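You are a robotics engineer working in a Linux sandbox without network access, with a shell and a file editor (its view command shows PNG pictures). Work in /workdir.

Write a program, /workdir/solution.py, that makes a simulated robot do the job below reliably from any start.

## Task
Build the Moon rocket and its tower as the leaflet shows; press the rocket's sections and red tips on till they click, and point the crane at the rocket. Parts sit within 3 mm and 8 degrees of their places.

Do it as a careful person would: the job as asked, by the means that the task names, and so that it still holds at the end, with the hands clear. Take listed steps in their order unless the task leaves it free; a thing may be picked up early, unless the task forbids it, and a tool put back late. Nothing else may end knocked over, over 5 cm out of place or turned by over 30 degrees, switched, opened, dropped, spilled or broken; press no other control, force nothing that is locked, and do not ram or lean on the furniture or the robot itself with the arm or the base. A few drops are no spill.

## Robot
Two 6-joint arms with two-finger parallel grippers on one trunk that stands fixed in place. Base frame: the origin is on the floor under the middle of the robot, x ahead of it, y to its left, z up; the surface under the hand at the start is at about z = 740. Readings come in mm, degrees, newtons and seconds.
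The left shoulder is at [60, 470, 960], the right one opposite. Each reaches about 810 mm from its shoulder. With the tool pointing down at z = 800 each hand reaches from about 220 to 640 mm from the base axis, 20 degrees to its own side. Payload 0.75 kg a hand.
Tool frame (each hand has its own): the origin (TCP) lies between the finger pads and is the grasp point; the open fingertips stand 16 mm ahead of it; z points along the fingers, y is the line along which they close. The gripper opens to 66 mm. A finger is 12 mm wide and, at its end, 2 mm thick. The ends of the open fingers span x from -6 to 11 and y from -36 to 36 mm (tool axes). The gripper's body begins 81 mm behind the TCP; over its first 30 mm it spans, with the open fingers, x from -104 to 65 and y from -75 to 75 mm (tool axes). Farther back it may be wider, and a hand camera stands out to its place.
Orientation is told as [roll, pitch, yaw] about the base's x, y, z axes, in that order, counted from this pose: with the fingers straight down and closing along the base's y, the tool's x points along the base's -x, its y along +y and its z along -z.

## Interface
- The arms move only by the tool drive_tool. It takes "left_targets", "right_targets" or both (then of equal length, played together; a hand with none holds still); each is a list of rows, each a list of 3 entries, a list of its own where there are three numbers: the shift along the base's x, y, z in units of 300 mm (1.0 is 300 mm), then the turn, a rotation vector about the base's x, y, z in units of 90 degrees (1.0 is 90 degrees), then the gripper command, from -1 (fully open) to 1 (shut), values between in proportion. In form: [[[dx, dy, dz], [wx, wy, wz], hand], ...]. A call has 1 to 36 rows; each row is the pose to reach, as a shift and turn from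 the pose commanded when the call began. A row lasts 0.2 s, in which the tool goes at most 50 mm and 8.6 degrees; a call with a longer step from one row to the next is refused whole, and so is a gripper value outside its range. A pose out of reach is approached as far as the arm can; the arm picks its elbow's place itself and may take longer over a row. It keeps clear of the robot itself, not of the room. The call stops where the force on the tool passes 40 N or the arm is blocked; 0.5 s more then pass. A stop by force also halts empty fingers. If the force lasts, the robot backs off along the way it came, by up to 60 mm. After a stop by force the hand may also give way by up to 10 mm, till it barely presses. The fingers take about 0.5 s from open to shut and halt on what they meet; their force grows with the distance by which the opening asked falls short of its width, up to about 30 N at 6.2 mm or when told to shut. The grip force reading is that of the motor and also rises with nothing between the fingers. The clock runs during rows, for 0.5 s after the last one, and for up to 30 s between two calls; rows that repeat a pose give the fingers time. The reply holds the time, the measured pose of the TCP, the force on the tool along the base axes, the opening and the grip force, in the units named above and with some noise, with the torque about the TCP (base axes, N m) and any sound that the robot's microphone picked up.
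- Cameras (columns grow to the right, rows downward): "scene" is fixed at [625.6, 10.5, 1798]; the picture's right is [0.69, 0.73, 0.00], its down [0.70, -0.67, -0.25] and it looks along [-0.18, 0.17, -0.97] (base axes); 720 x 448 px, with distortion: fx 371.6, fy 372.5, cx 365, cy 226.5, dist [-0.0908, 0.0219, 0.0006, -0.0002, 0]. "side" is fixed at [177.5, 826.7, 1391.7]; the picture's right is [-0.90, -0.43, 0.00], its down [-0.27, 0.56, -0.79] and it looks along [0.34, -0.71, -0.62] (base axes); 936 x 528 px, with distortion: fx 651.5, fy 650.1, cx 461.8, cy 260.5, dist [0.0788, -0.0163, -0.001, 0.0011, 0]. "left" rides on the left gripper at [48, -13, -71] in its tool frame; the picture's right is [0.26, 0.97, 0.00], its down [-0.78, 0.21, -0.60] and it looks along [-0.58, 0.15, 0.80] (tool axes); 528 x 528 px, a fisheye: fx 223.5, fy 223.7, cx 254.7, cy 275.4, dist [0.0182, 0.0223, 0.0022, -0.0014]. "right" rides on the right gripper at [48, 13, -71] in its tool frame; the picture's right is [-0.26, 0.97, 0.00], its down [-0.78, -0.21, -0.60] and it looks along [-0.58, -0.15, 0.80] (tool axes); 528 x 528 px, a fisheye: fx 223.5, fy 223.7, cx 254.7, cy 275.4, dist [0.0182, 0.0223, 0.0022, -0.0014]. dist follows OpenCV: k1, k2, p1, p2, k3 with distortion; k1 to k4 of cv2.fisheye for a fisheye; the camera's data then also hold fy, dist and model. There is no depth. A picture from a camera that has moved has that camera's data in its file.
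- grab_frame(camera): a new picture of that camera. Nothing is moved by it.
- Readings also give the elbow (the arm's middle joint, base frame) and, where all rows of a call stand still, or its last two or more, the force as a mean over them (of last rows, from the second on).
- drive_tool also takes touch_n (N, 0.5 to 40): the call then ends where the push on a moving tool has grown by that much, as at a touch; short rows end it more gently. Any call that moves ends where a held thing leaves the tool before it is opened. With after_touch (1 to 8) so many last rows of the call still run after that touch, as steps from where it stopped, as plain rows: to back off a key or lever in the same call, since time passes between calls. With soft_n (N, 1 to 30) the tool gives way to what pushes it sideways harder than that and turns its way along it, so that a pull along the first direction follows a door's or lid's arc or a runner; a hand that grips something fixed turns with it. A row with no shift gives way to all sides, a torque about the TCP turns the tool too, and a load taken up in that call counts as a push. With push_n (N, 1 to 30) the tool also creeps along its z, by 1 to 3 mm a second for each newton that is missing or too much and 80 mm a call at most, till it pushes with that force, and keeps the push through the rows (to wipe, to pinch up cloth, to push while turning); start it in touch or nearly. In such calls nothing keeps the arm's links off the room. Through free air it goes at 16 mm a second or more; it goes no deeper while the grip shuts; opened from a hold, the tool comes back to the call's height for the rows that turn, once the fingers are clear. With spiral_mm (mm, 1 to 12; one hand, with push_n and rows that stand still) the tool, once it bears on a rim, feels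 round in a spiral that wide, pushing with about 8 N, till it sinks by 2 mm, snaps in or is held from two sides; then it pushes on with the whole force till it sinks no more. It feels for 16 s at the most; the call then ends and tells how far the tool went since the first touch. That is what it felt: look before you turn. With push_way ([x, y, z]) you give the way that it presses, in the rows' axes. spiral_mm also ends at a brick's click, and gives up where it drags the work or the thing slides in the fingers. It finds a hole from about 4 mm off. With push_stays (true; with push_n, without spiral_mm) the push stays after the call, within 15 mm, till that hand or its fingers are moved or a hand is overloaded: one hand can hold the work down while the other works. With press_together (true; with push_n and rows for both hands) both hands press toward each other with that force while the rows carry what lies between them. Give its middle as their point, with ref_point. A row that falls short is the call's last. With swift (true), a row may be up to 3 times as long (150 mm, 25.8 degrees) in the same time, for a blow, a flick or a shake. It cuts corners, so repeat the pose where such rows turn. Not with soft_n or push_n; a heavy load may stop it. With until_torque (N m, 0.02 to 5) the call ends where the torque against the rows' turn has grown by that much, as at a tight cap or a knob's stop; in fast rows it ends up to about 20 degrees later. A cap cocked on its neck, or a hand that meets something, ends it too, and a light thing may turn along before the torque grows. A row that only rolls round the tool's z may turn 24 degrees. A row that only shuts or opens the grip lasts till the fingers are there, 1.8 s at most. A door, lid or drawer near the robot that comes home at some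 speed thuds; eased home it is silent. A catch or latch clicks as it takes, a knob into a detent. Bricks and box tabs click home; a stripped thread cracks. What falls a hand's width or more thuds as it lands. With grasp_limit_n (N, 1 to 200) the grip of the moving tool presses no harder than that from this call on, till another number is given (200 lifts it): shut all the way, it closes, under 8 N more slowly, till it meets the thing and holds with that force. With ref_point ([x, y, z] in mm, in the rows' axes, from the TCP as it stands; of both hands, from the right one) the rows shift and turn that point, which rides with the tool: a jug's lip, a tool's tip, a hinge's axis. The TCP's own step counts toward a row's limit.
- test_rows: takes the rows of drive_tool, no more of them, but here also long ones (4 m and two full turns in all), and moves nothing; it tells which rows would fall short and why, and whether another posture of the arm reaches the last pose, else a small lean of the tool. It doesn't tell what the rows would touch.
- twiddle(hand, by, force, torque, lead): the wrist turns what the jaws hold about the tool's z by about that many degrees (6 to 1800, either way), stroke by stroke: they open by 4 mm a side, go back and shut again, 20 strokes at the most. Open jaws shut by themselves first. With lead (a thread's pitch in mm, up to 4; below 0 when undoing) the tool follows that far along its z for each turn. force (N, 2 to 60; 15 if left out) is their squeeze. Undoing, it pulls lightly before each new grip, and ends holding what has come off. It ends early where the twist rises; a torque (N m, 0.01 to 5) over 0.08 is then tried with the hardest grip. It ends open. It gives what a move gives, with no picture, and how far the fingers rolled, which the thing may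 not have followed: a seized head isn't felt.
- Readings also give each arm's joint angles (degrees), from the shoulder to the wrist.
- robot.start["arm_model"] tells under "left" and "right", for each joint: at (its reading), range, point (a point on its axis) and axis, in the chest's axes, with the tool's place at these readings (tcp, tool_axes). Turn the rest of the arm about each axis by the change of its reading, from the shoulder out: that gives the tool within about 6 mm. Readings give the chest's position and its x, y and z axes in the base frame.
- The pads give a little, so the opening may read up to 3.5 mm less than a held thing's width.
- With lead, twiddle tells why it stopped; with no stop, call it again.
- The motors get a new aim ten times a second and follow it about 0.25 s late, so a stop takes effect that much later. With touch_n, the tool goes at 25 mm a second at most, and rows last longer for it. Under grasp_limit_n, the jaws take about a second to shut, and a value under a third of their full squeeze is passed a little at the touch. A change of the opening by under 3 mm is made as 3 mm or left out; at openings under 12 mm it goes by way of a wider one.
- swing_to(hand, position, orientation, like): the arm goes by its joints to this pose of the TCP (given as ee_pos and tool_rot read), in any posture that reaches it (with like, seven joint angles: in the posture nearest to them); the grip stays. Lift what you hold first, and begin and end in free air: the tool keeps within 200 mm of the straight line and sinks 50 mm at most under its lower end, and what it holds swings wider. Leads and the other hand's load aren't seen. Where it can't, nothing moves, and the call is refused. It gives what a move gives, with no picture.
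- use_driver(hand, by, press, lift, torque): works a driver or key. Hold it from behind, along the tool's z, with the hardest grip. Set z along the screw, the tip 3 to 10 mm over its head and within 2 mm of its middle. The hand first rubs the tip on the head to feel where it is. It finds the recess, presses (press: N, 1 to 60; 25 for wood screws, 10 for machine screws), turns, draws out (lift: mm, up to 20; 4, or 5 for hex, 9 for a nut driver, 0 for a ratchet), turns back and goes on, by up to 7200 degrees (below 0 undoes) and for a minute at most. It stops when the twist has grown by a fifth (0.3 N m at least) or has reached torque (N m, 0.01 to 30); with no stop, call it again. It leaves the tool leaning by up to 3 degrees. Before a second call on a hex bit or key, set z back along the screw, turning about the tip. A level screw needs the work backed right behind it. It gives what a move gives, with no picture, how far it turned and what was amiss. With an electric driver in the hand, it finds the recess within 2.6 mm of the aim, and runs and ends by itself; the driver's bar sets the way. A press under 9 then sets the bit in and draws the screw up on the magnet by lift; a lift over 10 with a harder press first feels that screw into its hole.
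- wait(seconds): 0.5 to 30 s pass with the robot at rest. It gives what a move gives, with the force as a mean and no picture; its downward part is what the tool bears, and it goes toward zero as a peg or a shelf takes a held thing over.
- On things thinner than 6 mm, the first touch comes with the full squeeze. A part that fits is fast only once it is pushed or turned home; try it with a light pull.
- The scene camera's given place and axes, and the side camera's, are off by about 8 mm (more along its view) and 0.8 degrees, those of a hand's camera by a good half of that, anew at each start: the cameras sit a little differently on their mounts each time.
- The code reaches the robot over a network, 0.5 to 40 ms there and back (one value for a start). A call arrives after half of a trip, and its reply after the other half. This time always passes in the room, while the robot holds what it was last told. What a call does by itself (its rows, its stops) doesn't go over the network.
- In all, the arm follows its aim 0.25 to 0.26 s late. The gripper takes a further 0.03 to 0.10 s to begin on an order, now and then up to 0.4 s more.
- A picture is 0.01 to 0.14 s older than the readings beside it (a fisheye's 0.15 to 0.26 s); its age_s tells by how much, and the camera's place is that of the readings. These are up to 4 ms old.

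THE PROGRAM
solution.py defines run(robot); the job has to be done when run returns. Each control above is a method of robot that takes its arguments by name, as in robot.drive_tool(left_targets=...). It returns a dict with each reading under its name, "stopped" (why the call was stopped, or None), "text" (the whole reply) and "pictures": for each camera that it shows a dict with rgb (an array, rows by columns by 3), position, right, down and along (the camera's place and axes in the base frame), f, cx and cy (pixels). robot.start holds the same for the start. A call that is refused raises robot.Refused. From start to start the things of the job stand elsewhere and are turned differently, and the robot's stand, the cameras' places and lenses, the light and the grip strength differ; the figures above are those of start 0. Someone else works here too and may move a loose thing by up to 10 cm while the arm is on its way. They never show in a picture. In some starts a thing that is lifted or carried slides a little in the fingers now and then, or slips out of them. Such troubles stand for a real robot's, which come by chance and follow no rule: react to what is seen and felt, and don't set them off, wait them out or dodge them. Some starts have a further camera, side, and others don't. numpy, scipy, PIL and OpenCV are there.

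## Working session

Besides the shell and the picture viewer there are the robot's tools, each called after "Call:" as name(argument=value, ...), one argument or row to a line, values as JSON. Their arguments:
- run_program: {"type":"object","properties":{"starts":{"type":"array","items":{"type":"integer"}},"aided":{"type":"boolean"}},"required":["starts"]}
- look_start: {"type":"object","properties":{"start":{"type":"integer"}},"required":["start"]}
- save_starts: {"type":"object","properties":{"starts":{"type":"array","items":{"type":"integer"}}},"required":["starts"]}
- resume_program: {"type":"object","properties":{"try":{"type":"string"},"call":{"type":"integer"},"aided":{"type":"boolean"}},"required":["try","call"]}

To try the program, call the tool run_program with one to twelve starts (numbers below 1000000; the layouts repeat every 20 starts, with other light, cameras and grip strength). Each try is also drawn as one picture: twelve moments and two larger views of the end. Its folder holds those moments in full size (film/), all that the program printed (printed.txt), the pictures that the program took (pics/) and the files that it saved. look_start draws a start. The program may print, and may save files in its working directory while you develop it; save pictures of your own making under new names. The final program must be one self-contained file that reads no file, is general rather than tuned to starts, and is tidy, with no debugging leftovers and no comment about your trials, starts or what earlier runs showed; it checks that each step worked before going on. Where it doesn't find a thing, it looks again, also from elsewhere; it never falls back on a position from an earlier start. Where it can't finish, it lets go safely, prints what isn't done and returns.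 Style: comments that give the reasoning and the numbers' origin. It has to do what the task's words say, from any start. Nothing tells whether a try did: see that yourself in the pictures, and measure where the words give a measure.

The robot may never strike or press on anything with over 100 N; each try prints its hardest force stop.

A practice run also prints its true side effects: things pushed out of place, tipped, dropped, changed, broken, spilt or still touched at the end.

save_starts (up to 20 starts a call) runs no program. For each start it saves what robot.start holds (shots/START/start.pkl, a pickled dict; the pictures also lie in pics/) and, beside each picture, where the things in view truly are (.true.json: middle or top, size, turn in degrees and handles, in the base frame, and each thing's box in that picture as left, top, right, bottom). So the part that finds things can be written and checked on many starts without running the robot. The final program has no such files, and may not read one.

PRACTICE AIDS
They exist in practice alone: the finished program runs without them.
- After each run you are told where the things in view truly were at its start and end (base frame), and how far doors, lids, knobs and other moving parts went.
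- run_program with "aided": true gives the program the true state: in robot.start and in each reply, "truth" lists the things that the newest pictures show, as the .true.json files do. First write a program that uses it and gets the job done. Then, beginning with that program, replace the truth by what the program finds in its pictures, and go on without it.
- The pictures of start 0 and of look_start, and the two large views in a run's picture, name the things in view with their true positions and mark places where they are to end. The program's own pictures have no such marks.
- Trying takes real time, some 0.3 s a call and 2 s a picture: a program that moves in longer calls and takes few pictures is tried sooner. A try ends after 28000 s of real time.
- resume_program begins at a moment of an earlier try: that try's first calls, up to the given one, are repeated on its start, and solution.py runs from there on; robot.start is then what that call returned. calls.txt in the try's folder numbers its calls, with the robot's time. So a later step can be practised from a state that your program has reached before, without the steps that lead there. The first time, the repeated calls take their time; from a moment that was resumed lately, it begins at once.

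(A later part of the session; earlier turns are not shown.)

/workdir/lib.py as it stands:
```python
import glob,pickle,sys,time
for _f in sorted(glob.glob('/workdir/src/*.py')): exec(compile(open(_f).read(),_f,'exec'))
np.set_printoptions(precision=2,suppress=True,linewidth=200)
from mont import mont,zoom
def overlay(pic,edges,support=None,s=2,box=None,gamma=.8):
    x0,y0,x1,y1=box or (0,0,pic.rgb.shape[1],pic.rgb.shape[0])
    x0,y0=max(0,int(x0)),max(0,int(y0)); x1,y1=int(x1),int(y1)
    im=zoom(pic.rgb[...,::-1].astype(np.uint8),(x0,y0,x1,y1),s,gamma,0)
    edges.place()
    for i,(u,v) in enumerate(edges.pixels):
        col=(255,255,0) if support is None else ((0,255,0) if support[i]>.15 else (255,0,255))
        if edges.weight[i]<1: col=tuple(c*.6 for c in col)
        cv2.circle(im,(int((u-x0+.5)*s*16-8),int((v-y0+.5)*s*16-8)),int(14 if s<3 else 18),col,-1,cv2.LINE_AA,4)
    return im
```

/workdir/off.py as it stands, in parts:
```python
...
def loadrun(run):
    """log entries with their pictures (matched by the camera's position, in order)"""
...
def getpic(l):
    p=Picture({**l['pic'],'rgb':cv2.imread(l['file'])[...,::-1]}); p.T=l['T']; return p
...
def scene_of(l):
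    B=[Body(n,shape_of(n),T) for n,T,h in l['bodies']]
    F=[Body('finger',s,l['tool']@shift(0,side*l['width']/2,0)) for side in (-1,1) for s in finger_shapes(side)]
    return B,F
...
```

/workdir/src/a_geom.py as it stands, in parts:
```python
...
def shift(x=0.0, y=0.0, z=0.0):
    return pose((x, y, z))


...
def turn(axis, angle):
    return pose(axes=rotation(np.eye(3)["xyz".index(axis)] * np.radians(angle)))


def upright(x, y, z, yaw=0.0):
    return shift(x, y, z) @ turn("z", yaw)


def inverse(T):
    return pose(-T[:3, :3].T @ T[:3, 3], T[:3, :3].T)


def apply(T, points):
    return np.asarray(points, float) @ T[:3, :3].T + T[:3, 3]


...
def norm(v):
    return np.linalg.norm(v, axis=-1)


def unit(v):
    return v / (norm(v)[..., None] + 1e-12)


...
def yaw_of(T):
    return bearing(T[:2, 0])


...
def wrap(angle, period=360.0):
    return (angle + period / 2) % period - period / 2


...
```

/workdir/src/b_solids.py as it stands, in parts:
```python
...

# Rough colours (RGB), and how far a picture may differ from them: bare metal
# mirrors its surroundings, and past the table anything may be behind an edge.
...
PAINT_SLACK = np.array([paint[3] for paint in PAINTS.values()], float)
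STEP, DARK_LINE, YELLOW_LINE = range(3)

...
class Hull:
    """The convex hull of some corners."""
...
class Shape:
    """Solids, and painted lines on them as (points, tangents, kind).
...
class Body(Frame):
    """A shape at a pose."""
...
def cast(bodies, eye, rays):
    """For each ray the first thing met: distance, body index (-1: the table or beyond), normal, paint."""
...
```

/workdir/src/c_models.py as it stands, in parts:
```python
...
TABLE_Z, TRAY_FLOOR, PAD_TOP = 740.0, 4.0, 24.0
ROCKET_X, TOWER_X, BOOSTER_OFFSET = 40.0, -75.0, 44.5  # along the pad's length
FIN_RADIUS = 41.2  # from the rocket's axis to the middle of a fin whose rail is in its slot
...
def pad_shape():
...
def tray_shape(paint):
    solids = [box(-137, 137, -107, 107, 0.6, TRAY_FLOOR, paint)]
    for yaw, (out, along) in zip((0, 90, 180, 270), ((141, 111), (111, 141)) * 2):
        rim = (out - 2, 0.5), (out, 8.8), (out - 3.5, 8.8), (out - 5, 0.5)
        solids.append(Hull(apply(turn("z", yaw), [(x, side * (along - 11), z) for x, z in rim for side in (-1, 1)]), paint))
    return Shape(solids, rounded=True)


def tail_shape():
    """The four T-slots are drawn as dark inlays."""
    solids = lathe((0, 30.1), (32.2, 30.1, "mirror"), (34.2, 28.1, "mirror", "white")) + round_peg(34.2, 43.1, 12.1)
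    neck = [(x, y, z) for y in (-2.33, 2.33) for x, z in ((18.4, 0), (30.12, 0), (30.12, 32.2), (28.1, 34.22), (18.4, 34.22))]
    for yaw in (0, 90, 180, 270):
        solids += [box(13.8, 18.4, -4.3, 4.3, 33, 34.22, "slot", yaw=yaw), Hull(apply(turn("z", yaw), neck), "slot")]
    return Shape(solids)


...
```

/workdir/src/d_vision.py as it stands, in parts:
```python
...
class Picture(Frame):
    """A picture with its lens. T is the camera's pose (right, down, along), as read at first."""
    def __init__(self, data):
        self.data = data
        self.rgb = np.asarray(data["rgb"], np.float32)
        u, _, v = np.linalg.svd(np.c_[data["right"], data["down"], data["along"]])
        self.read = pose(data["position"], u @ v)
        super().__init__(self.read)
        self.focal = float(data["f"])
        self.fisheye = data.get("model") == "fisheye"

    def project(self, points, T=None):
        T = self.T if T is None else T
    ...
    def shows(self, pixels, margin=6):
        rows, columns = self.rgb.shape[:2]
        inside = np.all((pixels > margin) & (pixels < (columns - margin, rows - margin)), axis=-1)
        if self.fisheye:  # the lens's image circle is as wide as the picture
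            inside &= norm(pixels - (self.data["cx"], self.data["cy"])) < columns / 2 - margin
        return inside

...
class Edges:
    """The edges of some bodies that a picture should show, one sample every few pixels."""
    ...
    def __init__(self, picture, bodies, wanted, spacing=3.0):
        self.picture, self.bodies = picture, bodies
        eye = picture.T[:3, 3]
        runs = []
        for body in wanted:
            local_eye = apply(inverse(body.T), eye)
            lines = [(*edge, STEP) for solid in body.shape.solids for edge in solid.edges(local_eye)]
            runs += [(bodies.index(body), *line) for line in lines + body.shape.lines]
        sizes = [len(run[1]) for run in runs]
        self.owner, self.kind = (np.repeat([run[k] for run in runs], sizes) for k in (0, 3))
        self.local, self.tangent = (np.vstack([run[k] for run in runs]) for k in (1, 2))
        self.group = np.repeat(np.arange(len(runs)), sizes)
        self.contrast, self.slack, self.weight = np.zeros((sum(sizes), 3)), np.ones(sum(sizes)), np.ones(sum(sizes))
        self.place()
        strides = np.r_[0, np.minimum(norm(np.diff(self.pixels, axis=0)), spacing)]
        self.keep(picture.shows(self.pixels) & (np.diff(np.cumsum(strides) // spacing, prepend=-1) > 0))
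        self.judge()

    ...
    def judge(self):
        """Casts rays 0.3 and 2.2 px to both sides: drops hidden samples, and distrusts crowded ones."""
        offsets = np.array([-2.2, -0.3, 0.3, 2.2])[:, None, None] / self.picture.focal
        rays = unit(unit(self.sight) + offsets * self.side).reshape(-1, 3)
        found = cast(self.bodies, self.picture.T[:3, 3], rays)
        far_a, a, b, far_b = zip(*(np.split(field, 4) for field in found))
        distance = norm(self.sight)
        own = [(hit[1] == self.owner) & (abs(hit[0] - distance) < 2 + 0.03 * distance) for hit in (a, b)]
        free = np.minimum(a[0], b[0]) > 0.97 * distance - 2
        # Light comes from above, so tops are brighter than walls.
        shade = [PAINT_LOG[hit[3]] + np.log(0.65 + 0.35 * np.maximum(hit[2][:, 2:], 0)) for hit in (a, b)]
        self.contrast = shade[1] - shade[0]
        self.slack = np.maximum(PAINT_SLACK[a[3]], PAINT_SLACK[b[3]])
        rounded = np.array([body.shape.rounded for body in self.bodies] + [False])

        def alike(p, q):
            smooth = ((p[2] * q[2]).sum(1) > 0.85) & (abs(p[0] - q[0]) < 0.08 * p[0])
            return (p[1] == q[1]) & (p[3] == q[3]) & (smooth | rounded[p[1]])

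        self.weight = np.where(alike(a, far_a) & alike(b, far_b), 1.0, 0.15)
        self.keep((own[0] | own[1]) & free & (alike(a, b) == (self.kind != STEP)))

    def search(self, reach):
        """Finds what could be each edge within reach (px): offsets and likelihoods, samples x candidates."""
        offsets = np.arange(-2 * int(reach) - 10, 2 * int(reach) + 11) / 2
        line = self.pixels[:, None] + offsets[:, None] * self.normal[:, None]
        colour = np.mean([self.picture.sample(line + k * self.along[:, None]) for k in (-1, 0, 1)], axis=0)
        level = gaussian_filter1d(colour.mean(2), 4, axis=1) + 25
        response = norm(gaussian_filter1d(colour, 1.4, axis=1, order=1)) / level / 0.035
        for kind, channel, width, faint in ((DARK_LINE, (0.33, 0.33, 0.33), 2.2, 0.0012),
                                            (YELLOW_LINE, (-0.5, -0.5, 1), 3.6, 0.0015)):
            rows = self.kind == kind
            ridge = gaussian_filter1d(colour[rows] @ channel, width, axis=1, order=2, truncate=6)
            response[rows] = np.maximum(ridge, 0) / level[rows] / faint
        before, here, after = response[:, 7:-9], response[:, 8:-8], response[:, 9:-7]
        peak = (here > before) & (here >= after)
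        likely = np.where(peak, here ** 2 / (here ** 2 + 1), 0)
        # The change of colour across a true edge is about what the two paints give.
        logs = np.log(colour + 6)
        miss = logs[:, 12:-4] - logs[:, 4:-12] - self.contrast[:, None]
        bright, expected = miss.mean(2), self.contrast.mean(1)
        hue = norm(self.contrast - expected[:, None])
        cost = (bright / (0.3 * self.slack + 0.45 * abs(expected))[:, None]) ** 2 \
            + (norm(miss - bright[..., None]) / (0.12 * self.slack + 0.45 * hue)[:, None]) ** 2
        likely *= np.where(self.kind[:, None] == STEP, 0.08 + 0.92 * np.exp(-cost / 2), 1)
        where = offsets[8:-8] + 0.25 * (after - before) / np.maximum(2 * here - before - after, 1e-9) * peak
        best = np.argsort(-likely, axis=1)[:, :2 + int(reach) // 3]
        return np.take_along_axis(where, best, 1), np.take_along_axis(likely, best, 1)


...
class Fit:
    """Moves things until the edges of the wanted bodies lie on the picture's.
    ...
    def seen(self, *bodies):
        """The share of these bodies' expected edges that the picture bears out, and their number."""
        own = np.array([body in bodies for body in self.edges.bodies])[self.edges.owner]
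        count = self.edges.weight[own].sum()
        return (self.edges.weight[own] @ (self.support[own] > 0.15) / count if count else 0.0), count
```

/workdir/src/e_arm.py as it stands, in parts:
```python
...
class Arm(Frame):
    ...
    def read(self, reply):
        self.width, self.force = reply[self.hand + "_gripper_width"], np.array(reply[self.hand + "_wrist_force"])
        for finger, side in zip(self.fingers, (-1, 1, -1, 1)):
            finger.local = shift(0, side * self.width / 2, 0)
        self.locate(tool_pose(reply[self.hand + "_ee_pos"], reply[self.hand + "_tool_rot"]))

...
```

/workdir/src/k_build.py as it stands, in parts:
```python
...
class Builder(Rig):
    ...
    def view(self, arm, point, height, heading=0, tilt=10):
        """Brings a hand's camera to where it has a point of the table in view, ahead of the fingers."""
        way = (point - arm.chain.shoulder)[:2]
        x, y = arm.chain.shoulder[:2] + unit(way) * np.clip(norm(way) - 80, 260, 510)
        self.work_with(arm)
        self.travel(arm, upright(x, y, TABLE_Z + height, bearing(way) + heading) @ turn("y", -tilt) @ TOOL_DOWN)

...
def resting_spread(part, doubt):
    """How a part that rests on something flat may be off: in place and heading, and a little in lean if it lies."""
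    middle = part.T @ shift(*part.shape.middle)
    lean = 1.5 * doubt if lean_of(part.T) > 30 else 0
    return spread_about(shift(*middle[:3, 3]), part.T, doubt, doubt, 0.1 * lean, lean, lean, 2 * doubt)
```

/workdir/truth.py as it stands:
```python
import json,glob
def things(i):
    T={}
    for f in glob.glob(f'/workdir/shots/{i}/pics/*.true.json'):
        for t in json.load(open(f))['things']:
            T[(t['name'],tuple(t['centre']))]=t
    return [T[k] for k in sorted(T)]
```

View /workdir/v/a.png

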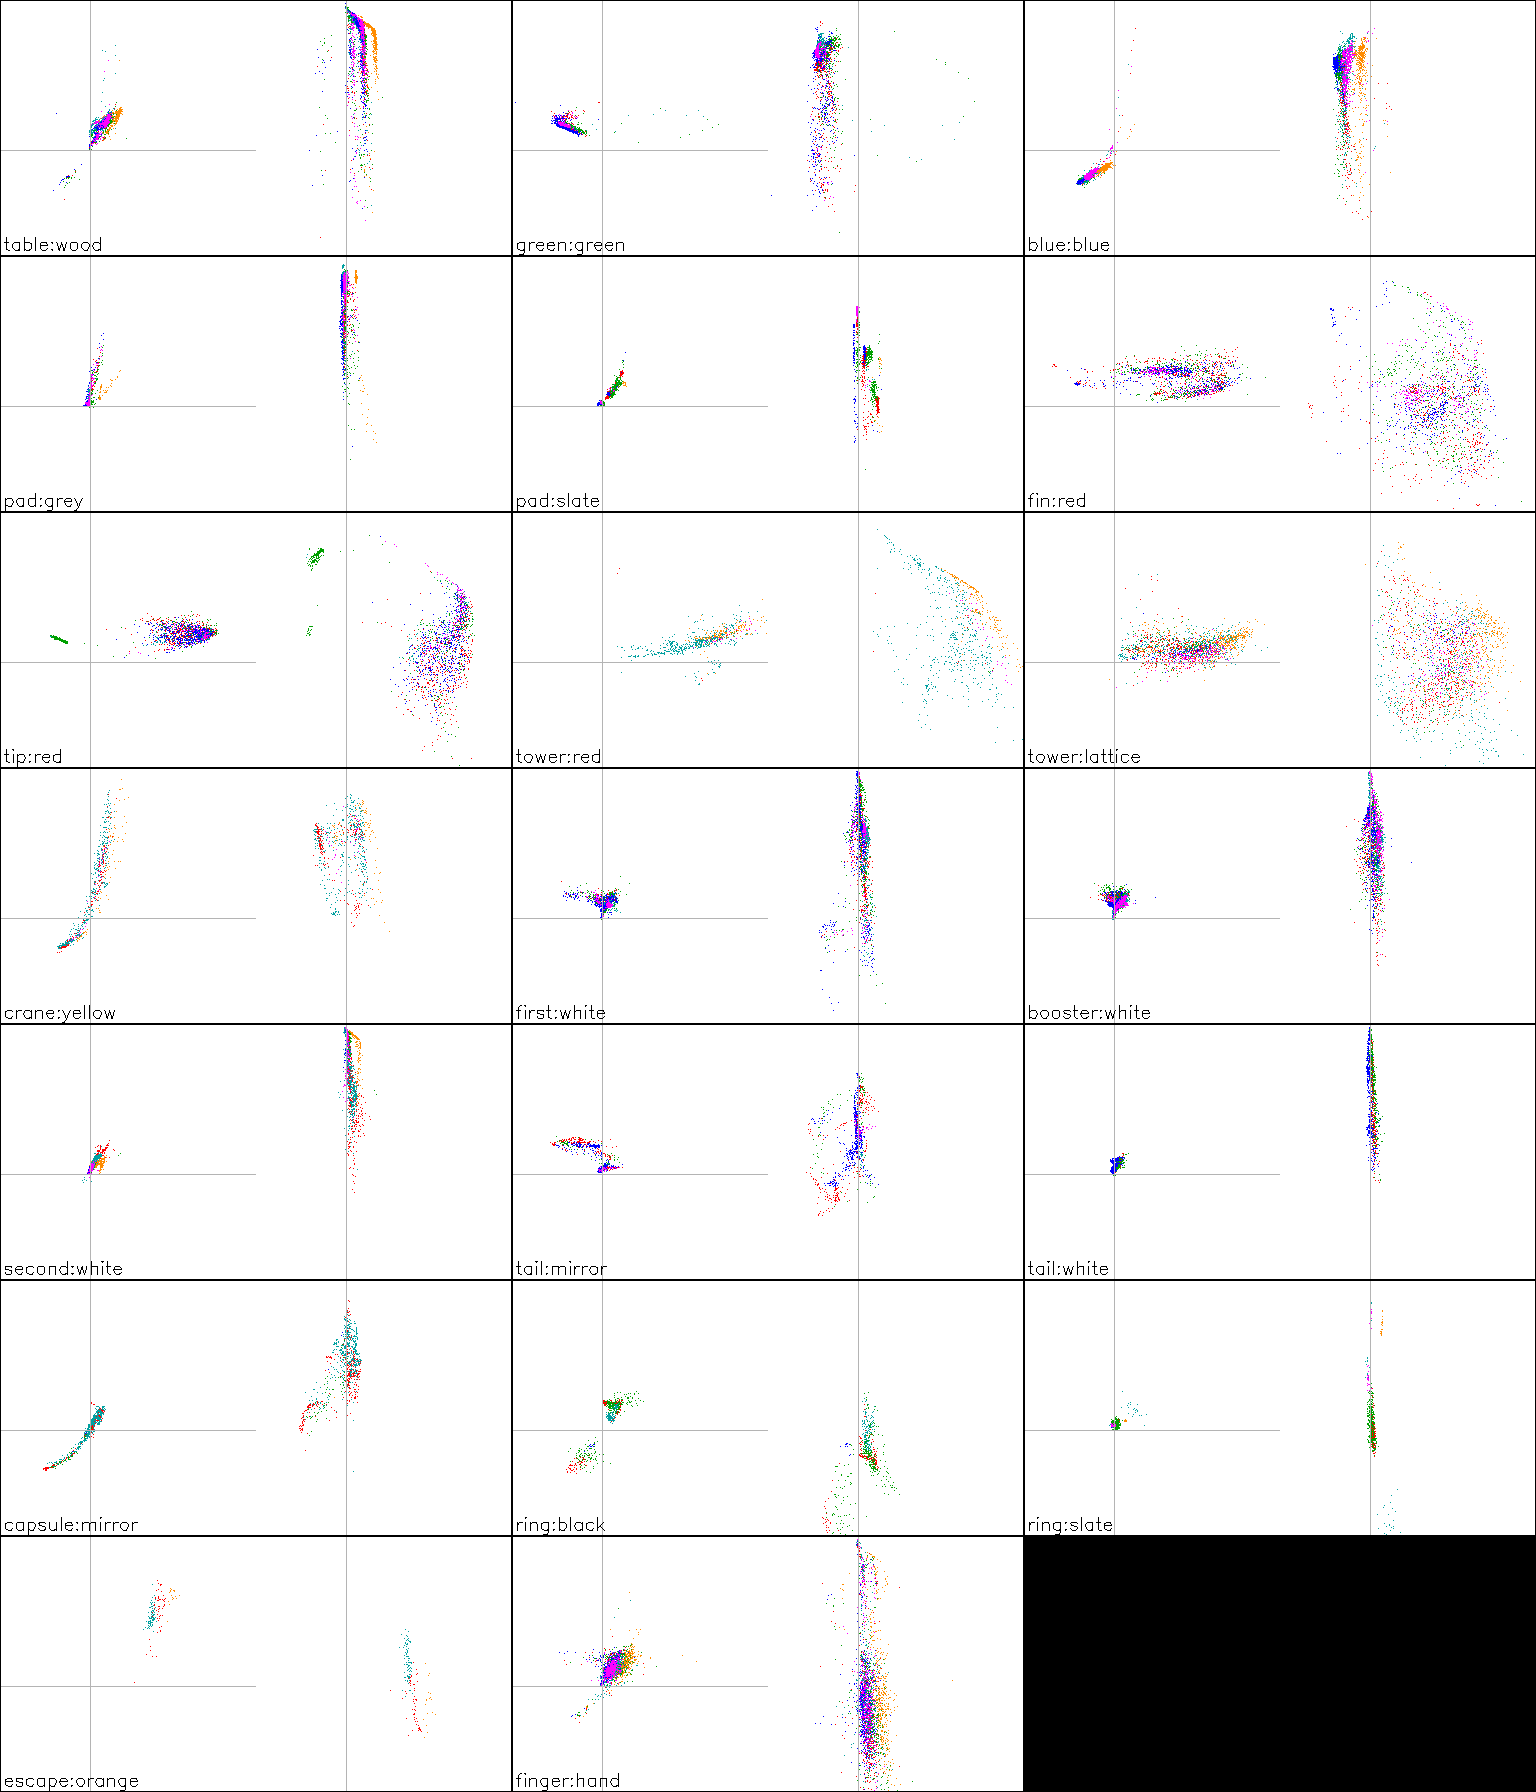

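```bash
cd /workdir; export OMP_NUM_THREADS=1; python - <<'EOF'
s=open('src/b_solids.py').read()
a=s.index('# Rough colours'); b=s.index('STEP, DARK_LINE')
s=s[:a]+'''# Typical colours (RGB) in the pictures, and how far a picture may differ from them: red plastic is
# glossy, bare metal mirrors its surroundings, and past the table anything may be behind an edge.
PAINTS = {
    "wood": (215, 183, 138, 1.3), "green": (110, 145, 112, 1), "blue": (92, 122, 165, 1),
    "grey": (152, 155, 152, 1), "slate": (92, 91, 88, 1.3), "white": (220, 216, 195, 1),
    "black": (45, 44, 42, 2), "red": (165, 62, 46, 2), "orange": (200, 112, 50, 1.5),
    "yellow": (220, 188, 72, 1.3), "steel": (190, 190, 185, 1.5), "mirror": (120, 120, 115, 3),
    "hand": (32, 29, 24, 1.5), "slot": (60, 65, 60, 2), "lattice": (110, 52, 46, 2),
    "unknown": (170, 160, 145, 3),
}
PAINT = {name: index for index, name in enumerate(PAINTS)}
PAINT_LOG = np.log(np.array([paint[:3] for paint in PAINTS.values()]) + 6)
PAINT_SLACK = np.array([paint[3] for paint in PAINTS.values()], float)
# Highlights bleach a strong colour, so the stronger a hue is the more it varies.
HUE_SLACK = 0.1 * PAINT_SLACK + 0.45 * norm(PAINT_LOG - PAINT_LOG.mean(1, keepdims=True))
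'''+s[b:]
open('src/b_solids.py','w').write(s)
s=open('src/d_vision.py').read()
s=s.replace('''np.zeros((sum(sizes), 3)), np.ones(sum(sizes)), np.ones(sum(sizes))''','''np.zeros((sum(sizes), 3)), np.ones((sum(sizes), 2)), np.ones(sum(sizes))''')
s=s.replace('''        self.slack = np.maximum(PAINT_SLACK[a[3]], PAINT_SLACK[b[3]])
''','''        self.slack = np.c_[0.3 * np.maximum(PAINT_SLACK[a[3]], PAINT_SLACK[b[3]]) + 0.45 * abs(self.contrast.mean(1)),
                           np.hypot(HUE_SLACK[a[3]], HUE_SLACK[b[3]])]
''')
s=s.replace('''        bright, expected = miss.mean(2), self.contrast.mean(1)
        hue = norm(self.contrast - expected[:, None])
        cost = (bright / (0.3 * self.slack + 0.45 * abs(expected))[:, None]) ** 2 \\
            + (norm(miss - bright[..., None]) / (0.12 * self.slack + 0.45 * hue)[:, None]) ** 2
''','''        bright = miss.mean(2)
        cost = (bright / self.slack[:, :1]) ** 2 + (norm(miss - bright[..., None]) / self.slack[:, 1:]) ** 2
''')
open('src/d_vision.py','w').write(s)
EOF
cat > t.py <<'EOF'
from off import *
rng=np.random.default_rng(0); R={}
for run in ('012_start0','012_start2','012_start5'):
  L=loadrun(run)
  for l in L[8:]:
    if any(h for n,T,h in l['bodies']): continue
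    B,F=scene_of(l); P=[x for x in B if x.name in SHAPES and abs(x.T[2,3]-744)<5 and x.name!='crane']
    if not P: continue
    b=min(P,key=lambda x:norm(x.T[:2,3]-l['tool'][:2,3]))
    if norm(b.T[:2,3]-l['tool'][:2,3])>15: continue
    p=getpic(l); T=b.T; row=[]
    for off in (0,30,55):
        a=rng.uniform(0,6.3); b.T=shift(off*np.cos(a),off*np.sin(a))@T
        f=Fit(p,B+F,[b],{b:resting_spread(b,3)},None,(17,4),600); row.append(f.seen(b)[0] if f.seen(b)[1]>10 else -1)
    R.setdefault(b.name,[]).append(row)
for k,v in R.items():
    v=np.array(v); print(k,len(v),'true',np.sort(v[:,0])[:5],np.median(v[:,0]).round(2),'false',np.sort(v[:,1:].ravel())[-5:])
EOF
time python t.py
```

```text
tail 9 true [0.8  0.82 0.83 0.87 0.87] 0.87 false [0.25 0.26 0.27 0.29 0.37]
fin 27 true [0.72 0.73 0.75 0.8  0.83] 0.94 false [0.4  0.41 0.43 0.48 0.5 ]
first 9 true [0.72 0.72 0.79 0.8  0.81] 0.81 false [0.27 0.27 0.28 0.29 0.39]
booster 22 true [0.69 0.73 0.77 0.77 0.8 ] 0.86 false [0.36 0.36 0.39 0.42 0.92]
tip 17 true [0.13 0.28 0.78 0.82 0.86] 0.97 false [0.15 0.16 0.19 0.22 0.44]
ring 8 true [0.82 0.82 0.91 0.91 0.92] 0.91 false [0.2  0.2  0.2  0.29 0.3 ]
second 10 true [0.44 0.67 0.69 0.8  0.82] 0.83 false [0.13 0.19 0.19 0.22 0.25]
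third 6 true [0.67 0.78 0.93 0.94 0.95] 0.93 false [0.15 0.19 0.2  0.27 0.28]
capsule 6 true [0.88 0.88 0.9  0.91 0.91] 0.9 false [0.15 0.18 0.19 0.27 0.32]
escape 10 true [0.65 0.73 0.79 0.8  0.8 ] 0.81 false [0.13 0.13 0.15 0.2  0.26]
tower 8 true [0.57 0.59 0.91 0.92 0.92] 0.92 false [0.31 0.31 0.31 0.37 0.56]
real	0m14.117s
user	0m13.738s
sys	0m0.272s
```

```bash
cd /workdir; export OMP_NUM_THREADS=1; cat > src/h_find.py <<'EOF'
# ------------------------------------------------------------------ finding things

HUE_PLANE = np.array([(1, -1, 0) / np.sqrt(2), (1, 1, -2) / np.sqrt(6)]).T  # the two directions across grey


def floor_under(landmarks, spots):
    """The height of the flat surface under spots (x, y), and how far each is from the nearest edge of one."""
    height, margin = np.full(len(spots), TABLE_Z), np.full(len(spots), np.inf)
    for body in landmarks:
        floor = body.shape.solids[0].corners.max(0)
        beyond = (abs((spots - body.T[:2, 3]) @ body.T[:2, :2]) - floor[:2]).max(1)
        height[beyond < 0] += floor[2]
        margin = np.minimum(margin, abs(beyond))
    return height, margin


def lattice(low, high, spacing):
    return np.stack(np.meshgrid(*(np.arange(a, b, spacing) for a, b in zip(low, high))), -1).reshape(-1, 2)


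class Evidence:
    """For every other pixel of a picture: how much better each paint explains it than the known things do."""

    def __init__(self, picture, grounds, others):
        self.picture, self.eye = picture, picture.T[:3, 3]
        colour = cv2.resize(picture.rgb, None, fx=0.5, fy=0.5, interpolation=cv2.INTER_AREA)
        self.size = colour.shape[:2]
        pixels = lattice((0.5, 0.5), picture.rgb.shape[1::-1], 2)
        self.rays = picture.rays(pixels)
        self.depth, index, _, self.paint = cast(grounds, self.eye, self.rays)
        self.paint[index < 0] = PAINT["wood"]
        # The hand is modelled only roughly, so a wide border round it is left out.
        hand = (cast(picture.fingers, self.eye, self.rays)[1] >= 0).reshape(self.size).astype(np.uint8)
        self.valid = picture.shows(pixels) & (cv2.dilate(hand, np.ones((9, 9))).ravel() == 0)
        logs = np.log(colour.reshape(-1, 3) + 6)
        spots = self.eye + self.depth[:, None] * self.rays
        near = self.valid & np.all((spots[:, :2] > WORK_AREA[0]) & (spots[:, :2] < WORK_AREA[1]), axis=1)
        self.likelihood = self.judge(logs - self.colour_cast((logs - PAINT_LOG[self.paint])[near]), colour.mean(2).ravel())
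        self.explain(others)

    @staticmethod
    def colour_cast(misses):
        """The commonest difference between the ground's colours and the usual ones: the camera's tint and exposure."""
        tint = np.median(misses, 0) if len(misses) else np.zeros(3)
        for _ in range(6):
            weight = np.exp(-(norm((misses - tint) @ HUE_PLANE) / 0.1) ** 2 - ((misses - tint).mean(1) / 0.5) ** 2)
            tint = tint + weight @ (misses - tint) / (weight.sum() + 1)
        return tint

    def judge(self, logs, level):
        """Each paint's log likelihood. Its hue may be bleached, or tinted by the ground; shade darkens it at little cost."""
        hue, ground = logs @ HUE_PLANE, PAINT_LOG[self.paint] @ HUE_PLANE
        found = []
        for paint, slack in zip(PAINT_LOG, PAINT_SLACK):
            own, tint = 0.2 * np.sqrt(slack) * paint @ HUE_PLANE, 0.12 * slack * ground
            x, y = (hue - paint @ HUE_PLANE - tint * (slack > 1.3)).T
            noise = (0.04 + 2 / (level + 6)) ** 2
            a, b, c = (own[i] * own[j] + tint[:, i] * tint[:, j] + noise * (i == j) for i, j in ((0, 0), (0, 1), (1, 1)))
            brighter = (logs - paint).mean(1)
            found.append(-0.5 * ((c * x * x - 2 * b * x * y + a * y * y) / (a * c - b * b) + np.log(a * c - b * b)
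                                 + (brighter / np.where(brighter > 0, 0.25 * slack, 0.6)) ** 2))
        return np.array(found, np.float32)

    def explain(self, bodies):
        """Takes more things as known."""
        depth, index, _, paint = cast(bodies, self.eye, self.rays)
        front = (index >= 0) & (depth < self.depth)
        self.depth[front], self.paint[front] = depth[front], paint[front]
        known = self.likelihood[self.paint, np.arange(len(self.paint))]
        # What neither paint explains says nothing for either of them, hence the floor.
        gain = np.clip(np.maximum(self.likelihood, -1) - np.maximum(known, -1), -3, 3) / 3
        self.gain = gain * (self.valid & (self.paint != PAINT["unknown"]))

    def weigh(self, points, paints, normals=None):
        """The gains at points, each weighted by the pixels that a square millimetre there covers."""
        sight = self.eye - points
        distance = norm(sight)
        column, row = np.moveaxis(np.clip(self.picture.project(points) / 2, 0, np.array(self.size[::-1]) - 1).astype(int), -1, 0)
        at = row * self.size[1] + column
        facing = 1 if normals is None else np.maximum((sight * normals).sum(-1), 0) / distance
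        return self.gain[paints, at] * facing * (self.picture.focal / distance) ** 2 * (distance < self.depth[at] + 12)


class Finder:
    """Looks for things of one shape: first by their colours at every pose, then by their edges at the best few."""

    def __init__(self, name, shape, period, topples=True):
        self.name, self.shape, self.random = name, shape, np.random.default_rng(0)
        # Lines drawn at random meet a surface evenly, so their entry points are a fair sample of it.
        body, hits = Body(name, shape, shift(z=TABLE_Z + 40 * shape.radius) @ shift(*-shape.middle)), []
        for way in unit(self.random.normal(size=(80, 3))):
            eye = apply(body.T, shape.middle) + 20 * shape.radius * way
            across = unit(np.cross(way, self.random.normal(size=(30, 3)))) * np.sqrt(self.random.random((30, 1)))
            rays = unit(across / 20 - way)
            depth, index, normal, paint = cast([body], eye, rays)
            hits += list(np.c_[apply(inverse(body.T), eye + depth[:, None] * rays), normal, paint][index >= 0])
        hits = self.random.permutation(hits)[:400]
        self.points, self.normals, self.paints = hits[:, :3], hits[:, 3:6], hits[:, 6].astype(int)
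        grid = self.random.uniform(shape.low, shape.high, (4000, 3))
        self.centre = grid[shape.distance(grid) < 0].mean(0)
        self.rests = [(shift(*-self.centre[:2]), period)] + [(T, 360) for T in self.toppled(period) if topples]

    def toppled(self, period):
        """The other ways to rest on a floor: those where tipping by 10 degrees either way would lift the centre."""
        corners = np.vstack([solid.corners for solid in self.shape.solids]) - self.centre
        for axis in "yx" if period == 360 else "y":
            angles = np.arange(0, 360, 2)
            heights = np.array([-apply(turn(axis, angle), corners)[:, 2].min() for angle in angles])
            lowest = np.min([np.roll(heights, k) for k in range(-5, 6)], axis=0)
            for angle, height in zip(angles[heights == lowest], heights[heights == lowest]):
                if 0 < angle < (360 if period == 360 else 181) and (axis, angle) != ("x", 180):
                    yield shift(z=height) @ turn(axis, angle) @ shift(*-self.centre)

    def scores(self, views, poses, count=None):
        axes = np.swapaxes(poses[:, :3, :3], 1, 2)
        points, normals = self.points[:count] @ axes + poses[:, None, :3, 3], self.normals[:count] @ axes
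        return sum(view.weigh(points, self.paints[:count], normals).mean(1) for view in views)

    def candidates(self, views, spots, count):
        """The best poses for a centre over any of the spots (x, y, floor), well apart from each other."""
        poses, paints = [], np.flatnonzero(np.bincount(self.paints) > len(self.paints) / 8)
        for rest, period in self.rests:
            seeds = spots + apply(rest, self.centre) * (0, 0, 1)
            promise = sum(view.weigh(seeds, paints[:, None]).max(0) for view in views)
            turned = np.array([turn("z", angle) @ rest for angle in range(0, period, ROUND)])
            poses += [shift(*spot) @ turned for spot in spots[np.argsort(-promise)[:min(600, 6000 // len(turned))]]]
        poses = np.concatenate(poses)
        poses = poses[np.argsort(-self.scores(views, poses, 60))[:500]]
        poses = poses[np.argsort(-self.scores(views, poses))]
        found = []
        while len(poses) and len(found) < count:
            found.append(self.polish(views, poses[0]))
            moved = norm(np.einsum("hij,sj->hsi", (poses - poses[0])[:, :3], np.c_[self.points[:20], np.ones(20)])).mean(1)
            poses = poses[moved > 0.12 * self.shape.radius + 1.5]
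        return found

    def polish(self, views, T):
        for size in 0.1 * self.shape.radius * np.array([1, 0.5, 0.25]):
            middle = shift(*apply(T, self.centre))
            steps = self.random.normal(size=(40, 3)) * (size, size, 40 * size / self.shape.radius) * (np.arange(40) > 0)[:, None]
            poses = np.array([middle @ upright(x, y, 0, yaw) @ inverse(middle) @ T for x, y, yaw in steps])
            scores = self.scores(views, poses)
            T = poses[scores.argmax()]
        return scores.max(), T

    def find(self, views, spots, others, count=6):
        """The likeliest thing, and the share of its edges that the pictures bear out."""
        found, best = self.candidates(views, spots, count), (0.0, 0.0, None)
        top = max(score for score, _ in found)
        for score, T in found:
            if score <= 0.6 * top:
                continue
            body, seen = Body(self.name, self.shape, T), []
            for doubt, reach in ((0.03 * self.shape.radius + 1, (6,)), (0.3, (3,))):
                seen = [Fit(view.picture, others + view.picture.fingers + [body], [body],
                            {body: resting_spread(body, doubt)}, reach=reach).seen(body) for view in views]
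            share = sum(share * count for share, count in seen) / (sum(count for _, count in seen) + 10)
            best = max(best, (share + 0.5 * score / top, share, body), key=lambda result: result[0])
        return best[2], best[1]
EOF
python - <<'EOF'
s=open('src/c_models.py').read()
s=s.replace('''ROCKET_X, TOWER_X''','''WORK_AREA = (200.0, -650.0), (800.0, 650.0)  # the corners of what the arms can reach of the table
ROCKET_X, TOWER_X''',1)
s=s.replace('''def tail_shape():''','''def leaflet_shape():
    """A card that faces its -x and leans back by 22 degrees against a prop."""
    return Shape([Hull([(x, y, z) for y in (-215, 215) for x, z in ((0, 0), (111, 275), (150, 0))], "white")])


def tail_shape():''')
open('src/c_models.py','w').write(s)
s=open('src/d_vision.py').read()
s=s.replace('''        self.fisheye = data.get("model") == "fisheye"
''','''        self.fisheye = data.get("model") == "fisheye"
        self.fingers = []
''')
open('src/d_vision.py','w').write(s)
EOF
cat > tscene.py <<'EOF'
from off import *
from truth import things
ims=[]
FI={'leaflet':Finder('leaflet',leaflet_shape(),360,False),'green':Finder('green',tray_shape('green'),180,False),'blue':Finder('blue',tray_shape('blue'),180,False),'pad':Finder('pad',pad_shape(),360,False)}
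def load(f): return Picture({**json.load(open(f[:-4]+'.json')),'rgb':cv2.imread(f)[...,::-1]})
for i in range(20):
    p=load(glob.glob(f'shots/{i}/pics/*scene.png')[0]); t=time.time(); v=Evidence(p,[],[]); B=[]; out=[]
    for n,f in FI.items():
        s=lattice(WORK_AREA[0],np.add(WORK_AREA[1],(200*(n=='leaflet'),0)),12)
        b,sh=f.find([v],np.c_[s,np.full(len(s),TABLE_Z)],B); B.append(b); v.explain([b]); out+=[n,b.T[:2,3].round(),round(yaw_of(b.T)),round(sh,2)]
    tr=[x for x in things(i) if 'pad' in x['name']]
    print(i,*out,'| pad err',(b.T[:2,3]-tr[0]['centre'][:2]).round(),round(wrap(yaw_of(b.T)-tr[0]['yaw'])),tr[0]['centre'][2],'%.1fs'%(time.time()-t)) if tr else print(i,*out)
    E=Edges(p,B,B); ims.append(cv2.resize(overlay(p,E,None,1),(360,224),interpolation=cv2.INTER_AREA))
grid(ims,4)
EOF
python tscene.py
```

```text
0 leaflet [729. 142.] 117 0.45 green [505. 384.] 179 0.83 blue [ 513. -165.] -6 0.84 pad [221. -16.] -31 0.39 | pad err [-315. -166.] -49 758.0 1.0s
1 leaflet [ 196. -121.] -49 0.29 green [384. 344.] 3 0.85 blue [ 396. -211.] 174 0.61 pad [405.  37.] 176 0.63 | pad err [-8.  5.] 1 758.0 0.9s
2 leaflet [418. 172.] -139 0.37 green [387. 323.] -7 0.43 blue [ 393. -215.] 0 0.79 pad [ 180. -110.] 23 0.29 | pad err [-240. -157.] -113 758.0 1.0s
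3 leaflet [320. 125.] -140 0.37 green [402. 227.] -3 0.62 blue [604. 520.] 79 0.39 pad [ 414. -199.] 90 0.42 | pad err [   9. -131.] 0 758.0 1.0sTraceback (most recent call last):
  File "/workdir/tscene.py", line 10, in <module>
    b,sh=f.find([v],np.c_[s,np.full(len(s),TABLE_Z)],B); B.append(b); v.explain([b]); out+=[n,b.T[:2,3].round(),round(yaw_of(b.T)),round(sh,2)]
                                                                      ~~~~~~~~~^^^^^
  File "/workdir/src/h_find.py", line 66, in explain
    depth, index, _, paint = cast(bodies, self.eye, self.rays)
                             ~~~~^^^^^^^^^^^^^^^^^^^^^^^^^^^^^
  File "/workdir/src/b_solids.py", line 171, in cast
    T = body.T
        ^^^^^^
AttributeError: 'NoneType' object has no attribute 'T'
```

View /workdir/v/a.png

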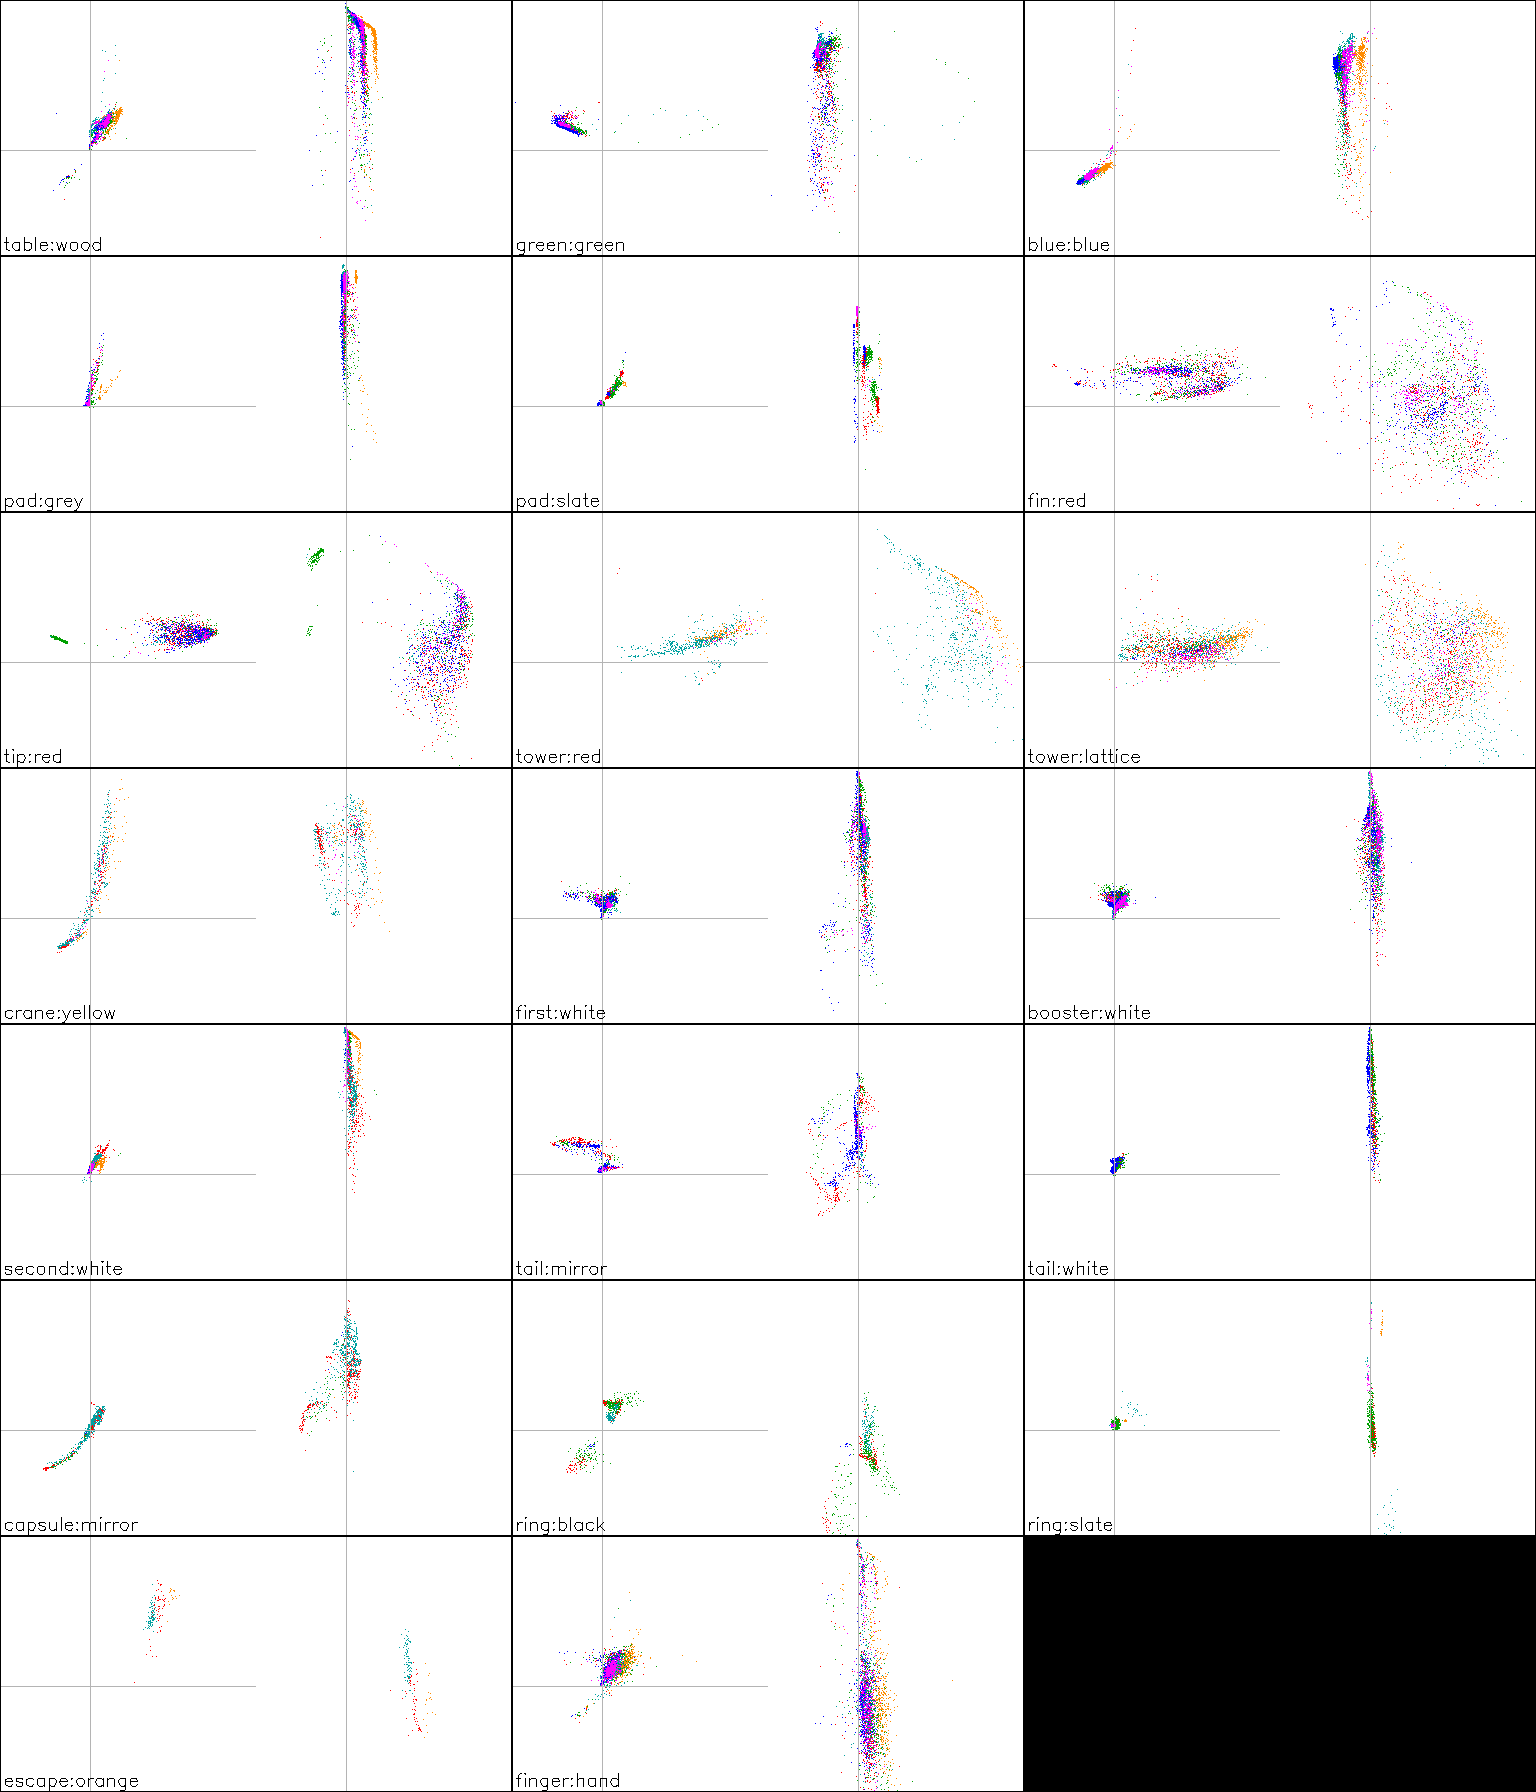

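```bash
cd /workdir; export OMP_NUM_THREADS=1; cat >> off.py <<'EOF'
def load(f): return Picture({**json.load(open(f[:-4]+'.json')),'rgb':cv2.imread(f)[...,::-1]})
def gmap(v,n):
    g=v.gain[PAINT[n]].reshape(v.size); return (np.dstack([np.maximum(-g,0)*.6,np.maximum(g,0),np.maximum(g,0)])*255).astype(np.uint8)
EOF
cat > t.py <<'EOF'
from off import *
ims=[]
for f in glob.glob('runs/012*/pics/007_scene.png')+glob.glob('shots/1[23]/pics/*scene.png'):
    p=load(f); v=Evidence(p,[],[])
    ims+=[cv2.resize(p.rgb[...,::-1].astype(np.uint8),v.size[::-1],interpolation=cv2.INTER_AREA)]+[gmap(v,n) for n in ('white','grey','green')]
grid([cv2.resize(i,(300,187),interpolation=cv2.INTER_AREA) for i in ims],4)
EOF
python t.py
```

```text
(no output)
```

View /workdir/v/a.png

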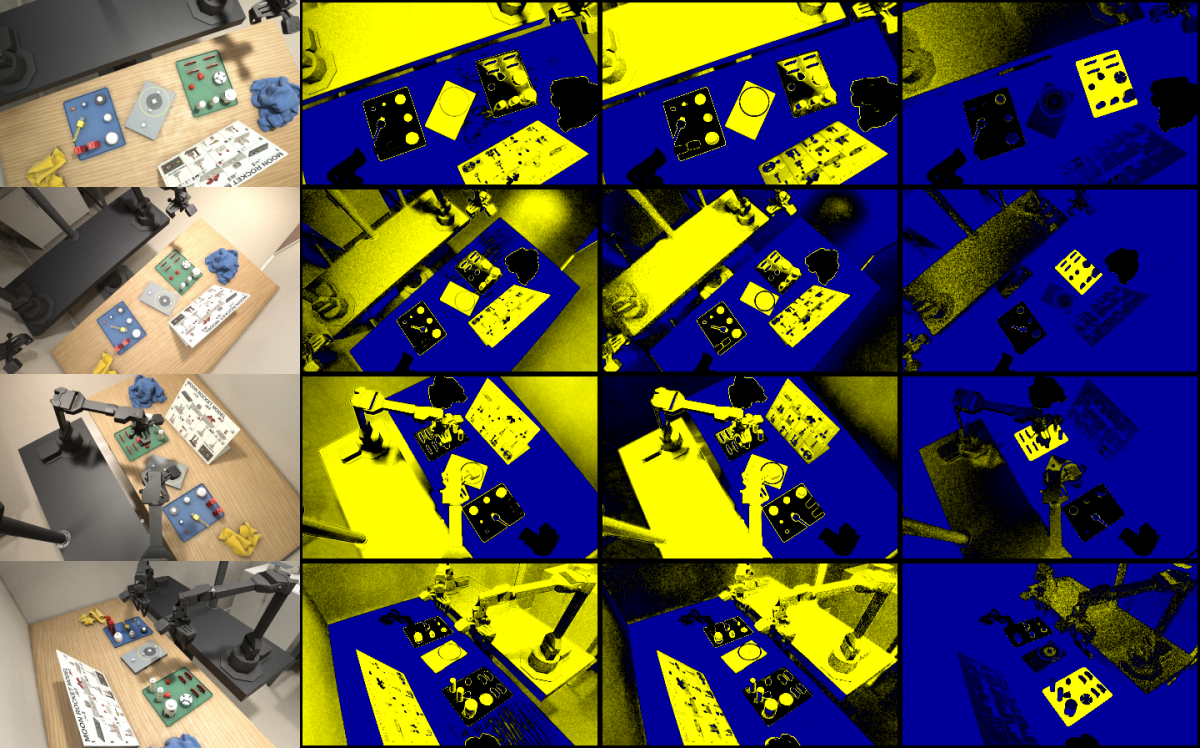

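```bash
cd /workdir; export OMP_NUM_THREADS=1; python - <<'EOF'
s=open('src/h_find.py').read()
s=s.replace('''def __init__(self, name, shape, period, topples=True):''','''def __init__(self, name, shape, headings, period=None):''')
s=s.replace('''[(shift(*-self.centre[:2]), period)] + [(T, 360) for T in self.toppled(period) if topples]''','''[(shift(*-self.centre[:2]), headings)]
        self.rests += [(T, range(0, 360, ROUND)) for T in self.toppled(period)] if period else []''')
s=s.replace("for rest, period in self.rests:","for rest, headings in self.rests:").replace("for angle in range(0, period, ROUND)])","for angle in headings])")
open('src/h_find.py','w').write(s)
s=open('src/c_models.py').read()
s=s.replace('''def tail_shape():''','''def stand_shape():
    """The plate that both arms are bolted to."""
    return Shape([box(-400, 185, -650, 650, 700, 835, "unknown")])


def tail_shape():''')
open('src/c_models.py','w').write(s)
EOF
cat > tscene.py <<'EOF'
from off import *
from truth import things
ims=[]
FI={'leaflet':Finder('leaflet',leaflet_shape(),range(-45,46,15)),'green':Finder('green',tray_shape('green'),range(-90,90,15)),'blue':Finder('blue',tray_shape('blue'),range(-90,90,15)),'pad':Finder('pad',pad_shape(),range(0,360,15))}
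for f in glob.glob('runs/012*/pics/00[67]_scene.png')+[glob.glob(f'shots/{i}/pics/*scene.png')[0] for i in (1,3,4,6,7,8,9,12,13)]:
    i=int(f.split('/')[1].split('start')[-1])%20
    p=load(f); t=time.time(); B=[Body('stand',stand_shape(),np.eye(4))]; v=Evidence(p,[],B); out=[]
    for n,f in FI.items():
        s=lattice((500,-400),(900,400),12) if n=='leaflet' else lattice(*WORK_AREA,12)
        b,sh=f.find([v],np.c_[s,np.full(len(s),TABLE_Z)],B)
        if b is None: out+=[n,None]; continue
        B.append(b); v.explain([b]); out+=[n,b.T[:2,3].round(),round(yaw_of(b.T)),round(sh,2)]
    tr=[x for x in things(i) if 'pad' in x['name']]
    print(i,*out,'| err',(B[-1].T[:2,3]-tr[0]['centre'][:2]).round(),round(wrap(yaw_of(B[-1].T)-tr[0]['yaw'])))
    E=Edges(p,B,B); ims.append(cv2.resize(overlay(p,E,None,1),(400,249),interpolation=cv2.INTER_AREA))
grid(ims,3)
EOF
python tscene.py
```

```text
2 leaflet [643. 204.] 8 0.56 green [391. 334.] -3 0.87 blue [ 393. -216.] 0 0.83 pad [423.  46.] 136 0.86 | err [ 3. -1.] 0
0 leaflet [753. 289.] -5 0.59 green [505. 385.] -1 0.87 blue [ 514. -165.] -6 0.88 pad [549. 150.] 18 0.73 | err [13.  0.] 0
5 leaflet [714.  94.] -10 0.71 green [424. 238.] 2 0.9 blue [ 426. -320.] 0 0.86 pad [399. -51.] -120 0.78 | err [-14.  -3.] 0
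1 leaflet [638. 206.] 10 0.71 green [384. 345.] 3 0.85 blue [ 406. -213.] -4 0.44 pad [363.   1.] 87 0.5 | err [-50. -31.] -88
3 leaflet [669.  59.] 7 0.65 green [402. 225.] -1 0.5 blue [605. 523.] 76 0.38 pad [362. -17.] -175 0.36 | err [-43.  51.] 95
4 leaflet [783. 188.] -11 0.7 green [539. 269.] -1 0.86 blue [764. 537.] -22 0.43 pad [492.   3.] 127 0.68 | err [ -2. -17.] -1
6 leaflet [682. 213.] 6 0.68 green [429. 312.] -1 0.53 blue [643. 601.] -3 0.34 pad [451. 170.] 95 0.26 | err [24. 89.] 84
7 leaflet [715. 102.] 14 0.66 green [439. 225.] 0 0.65 blue [ 444. -314.] -7 0.53 pad [477. -34.] -122 0.68 | err [-1. -7.] 0
8 leaflet [739. 291.] 4 0.5 green [532. 396.] 0 0.87 blue [ 535. -153.] 1 0.71 pad [255.  33.] 68 0.29 | err [-278.  -97.] -142
9 leaflet [673. 181.] -1 0.6 green [426. 342.] -4 0.85 blue [ 453. -230.] -4 0.82 pad [409.  36.] -158 0.65 | err [ 4. -5.] 0
12 leaflet [701. 336.] -1 0.68 green [393. 413.] 2 0.9 blue [ 390. -144.] -1 0.89 pad [413. 121.] -173 0.79 | err [ 3. 20.] -1
13 leaflet [720. 183.] 6 0.63 green [446. 337.] 0 0.76 blue [ 460. -225.] 1 0.79 pad [374.  22.] 54 0.26 | err [-73. -41.] 106
```

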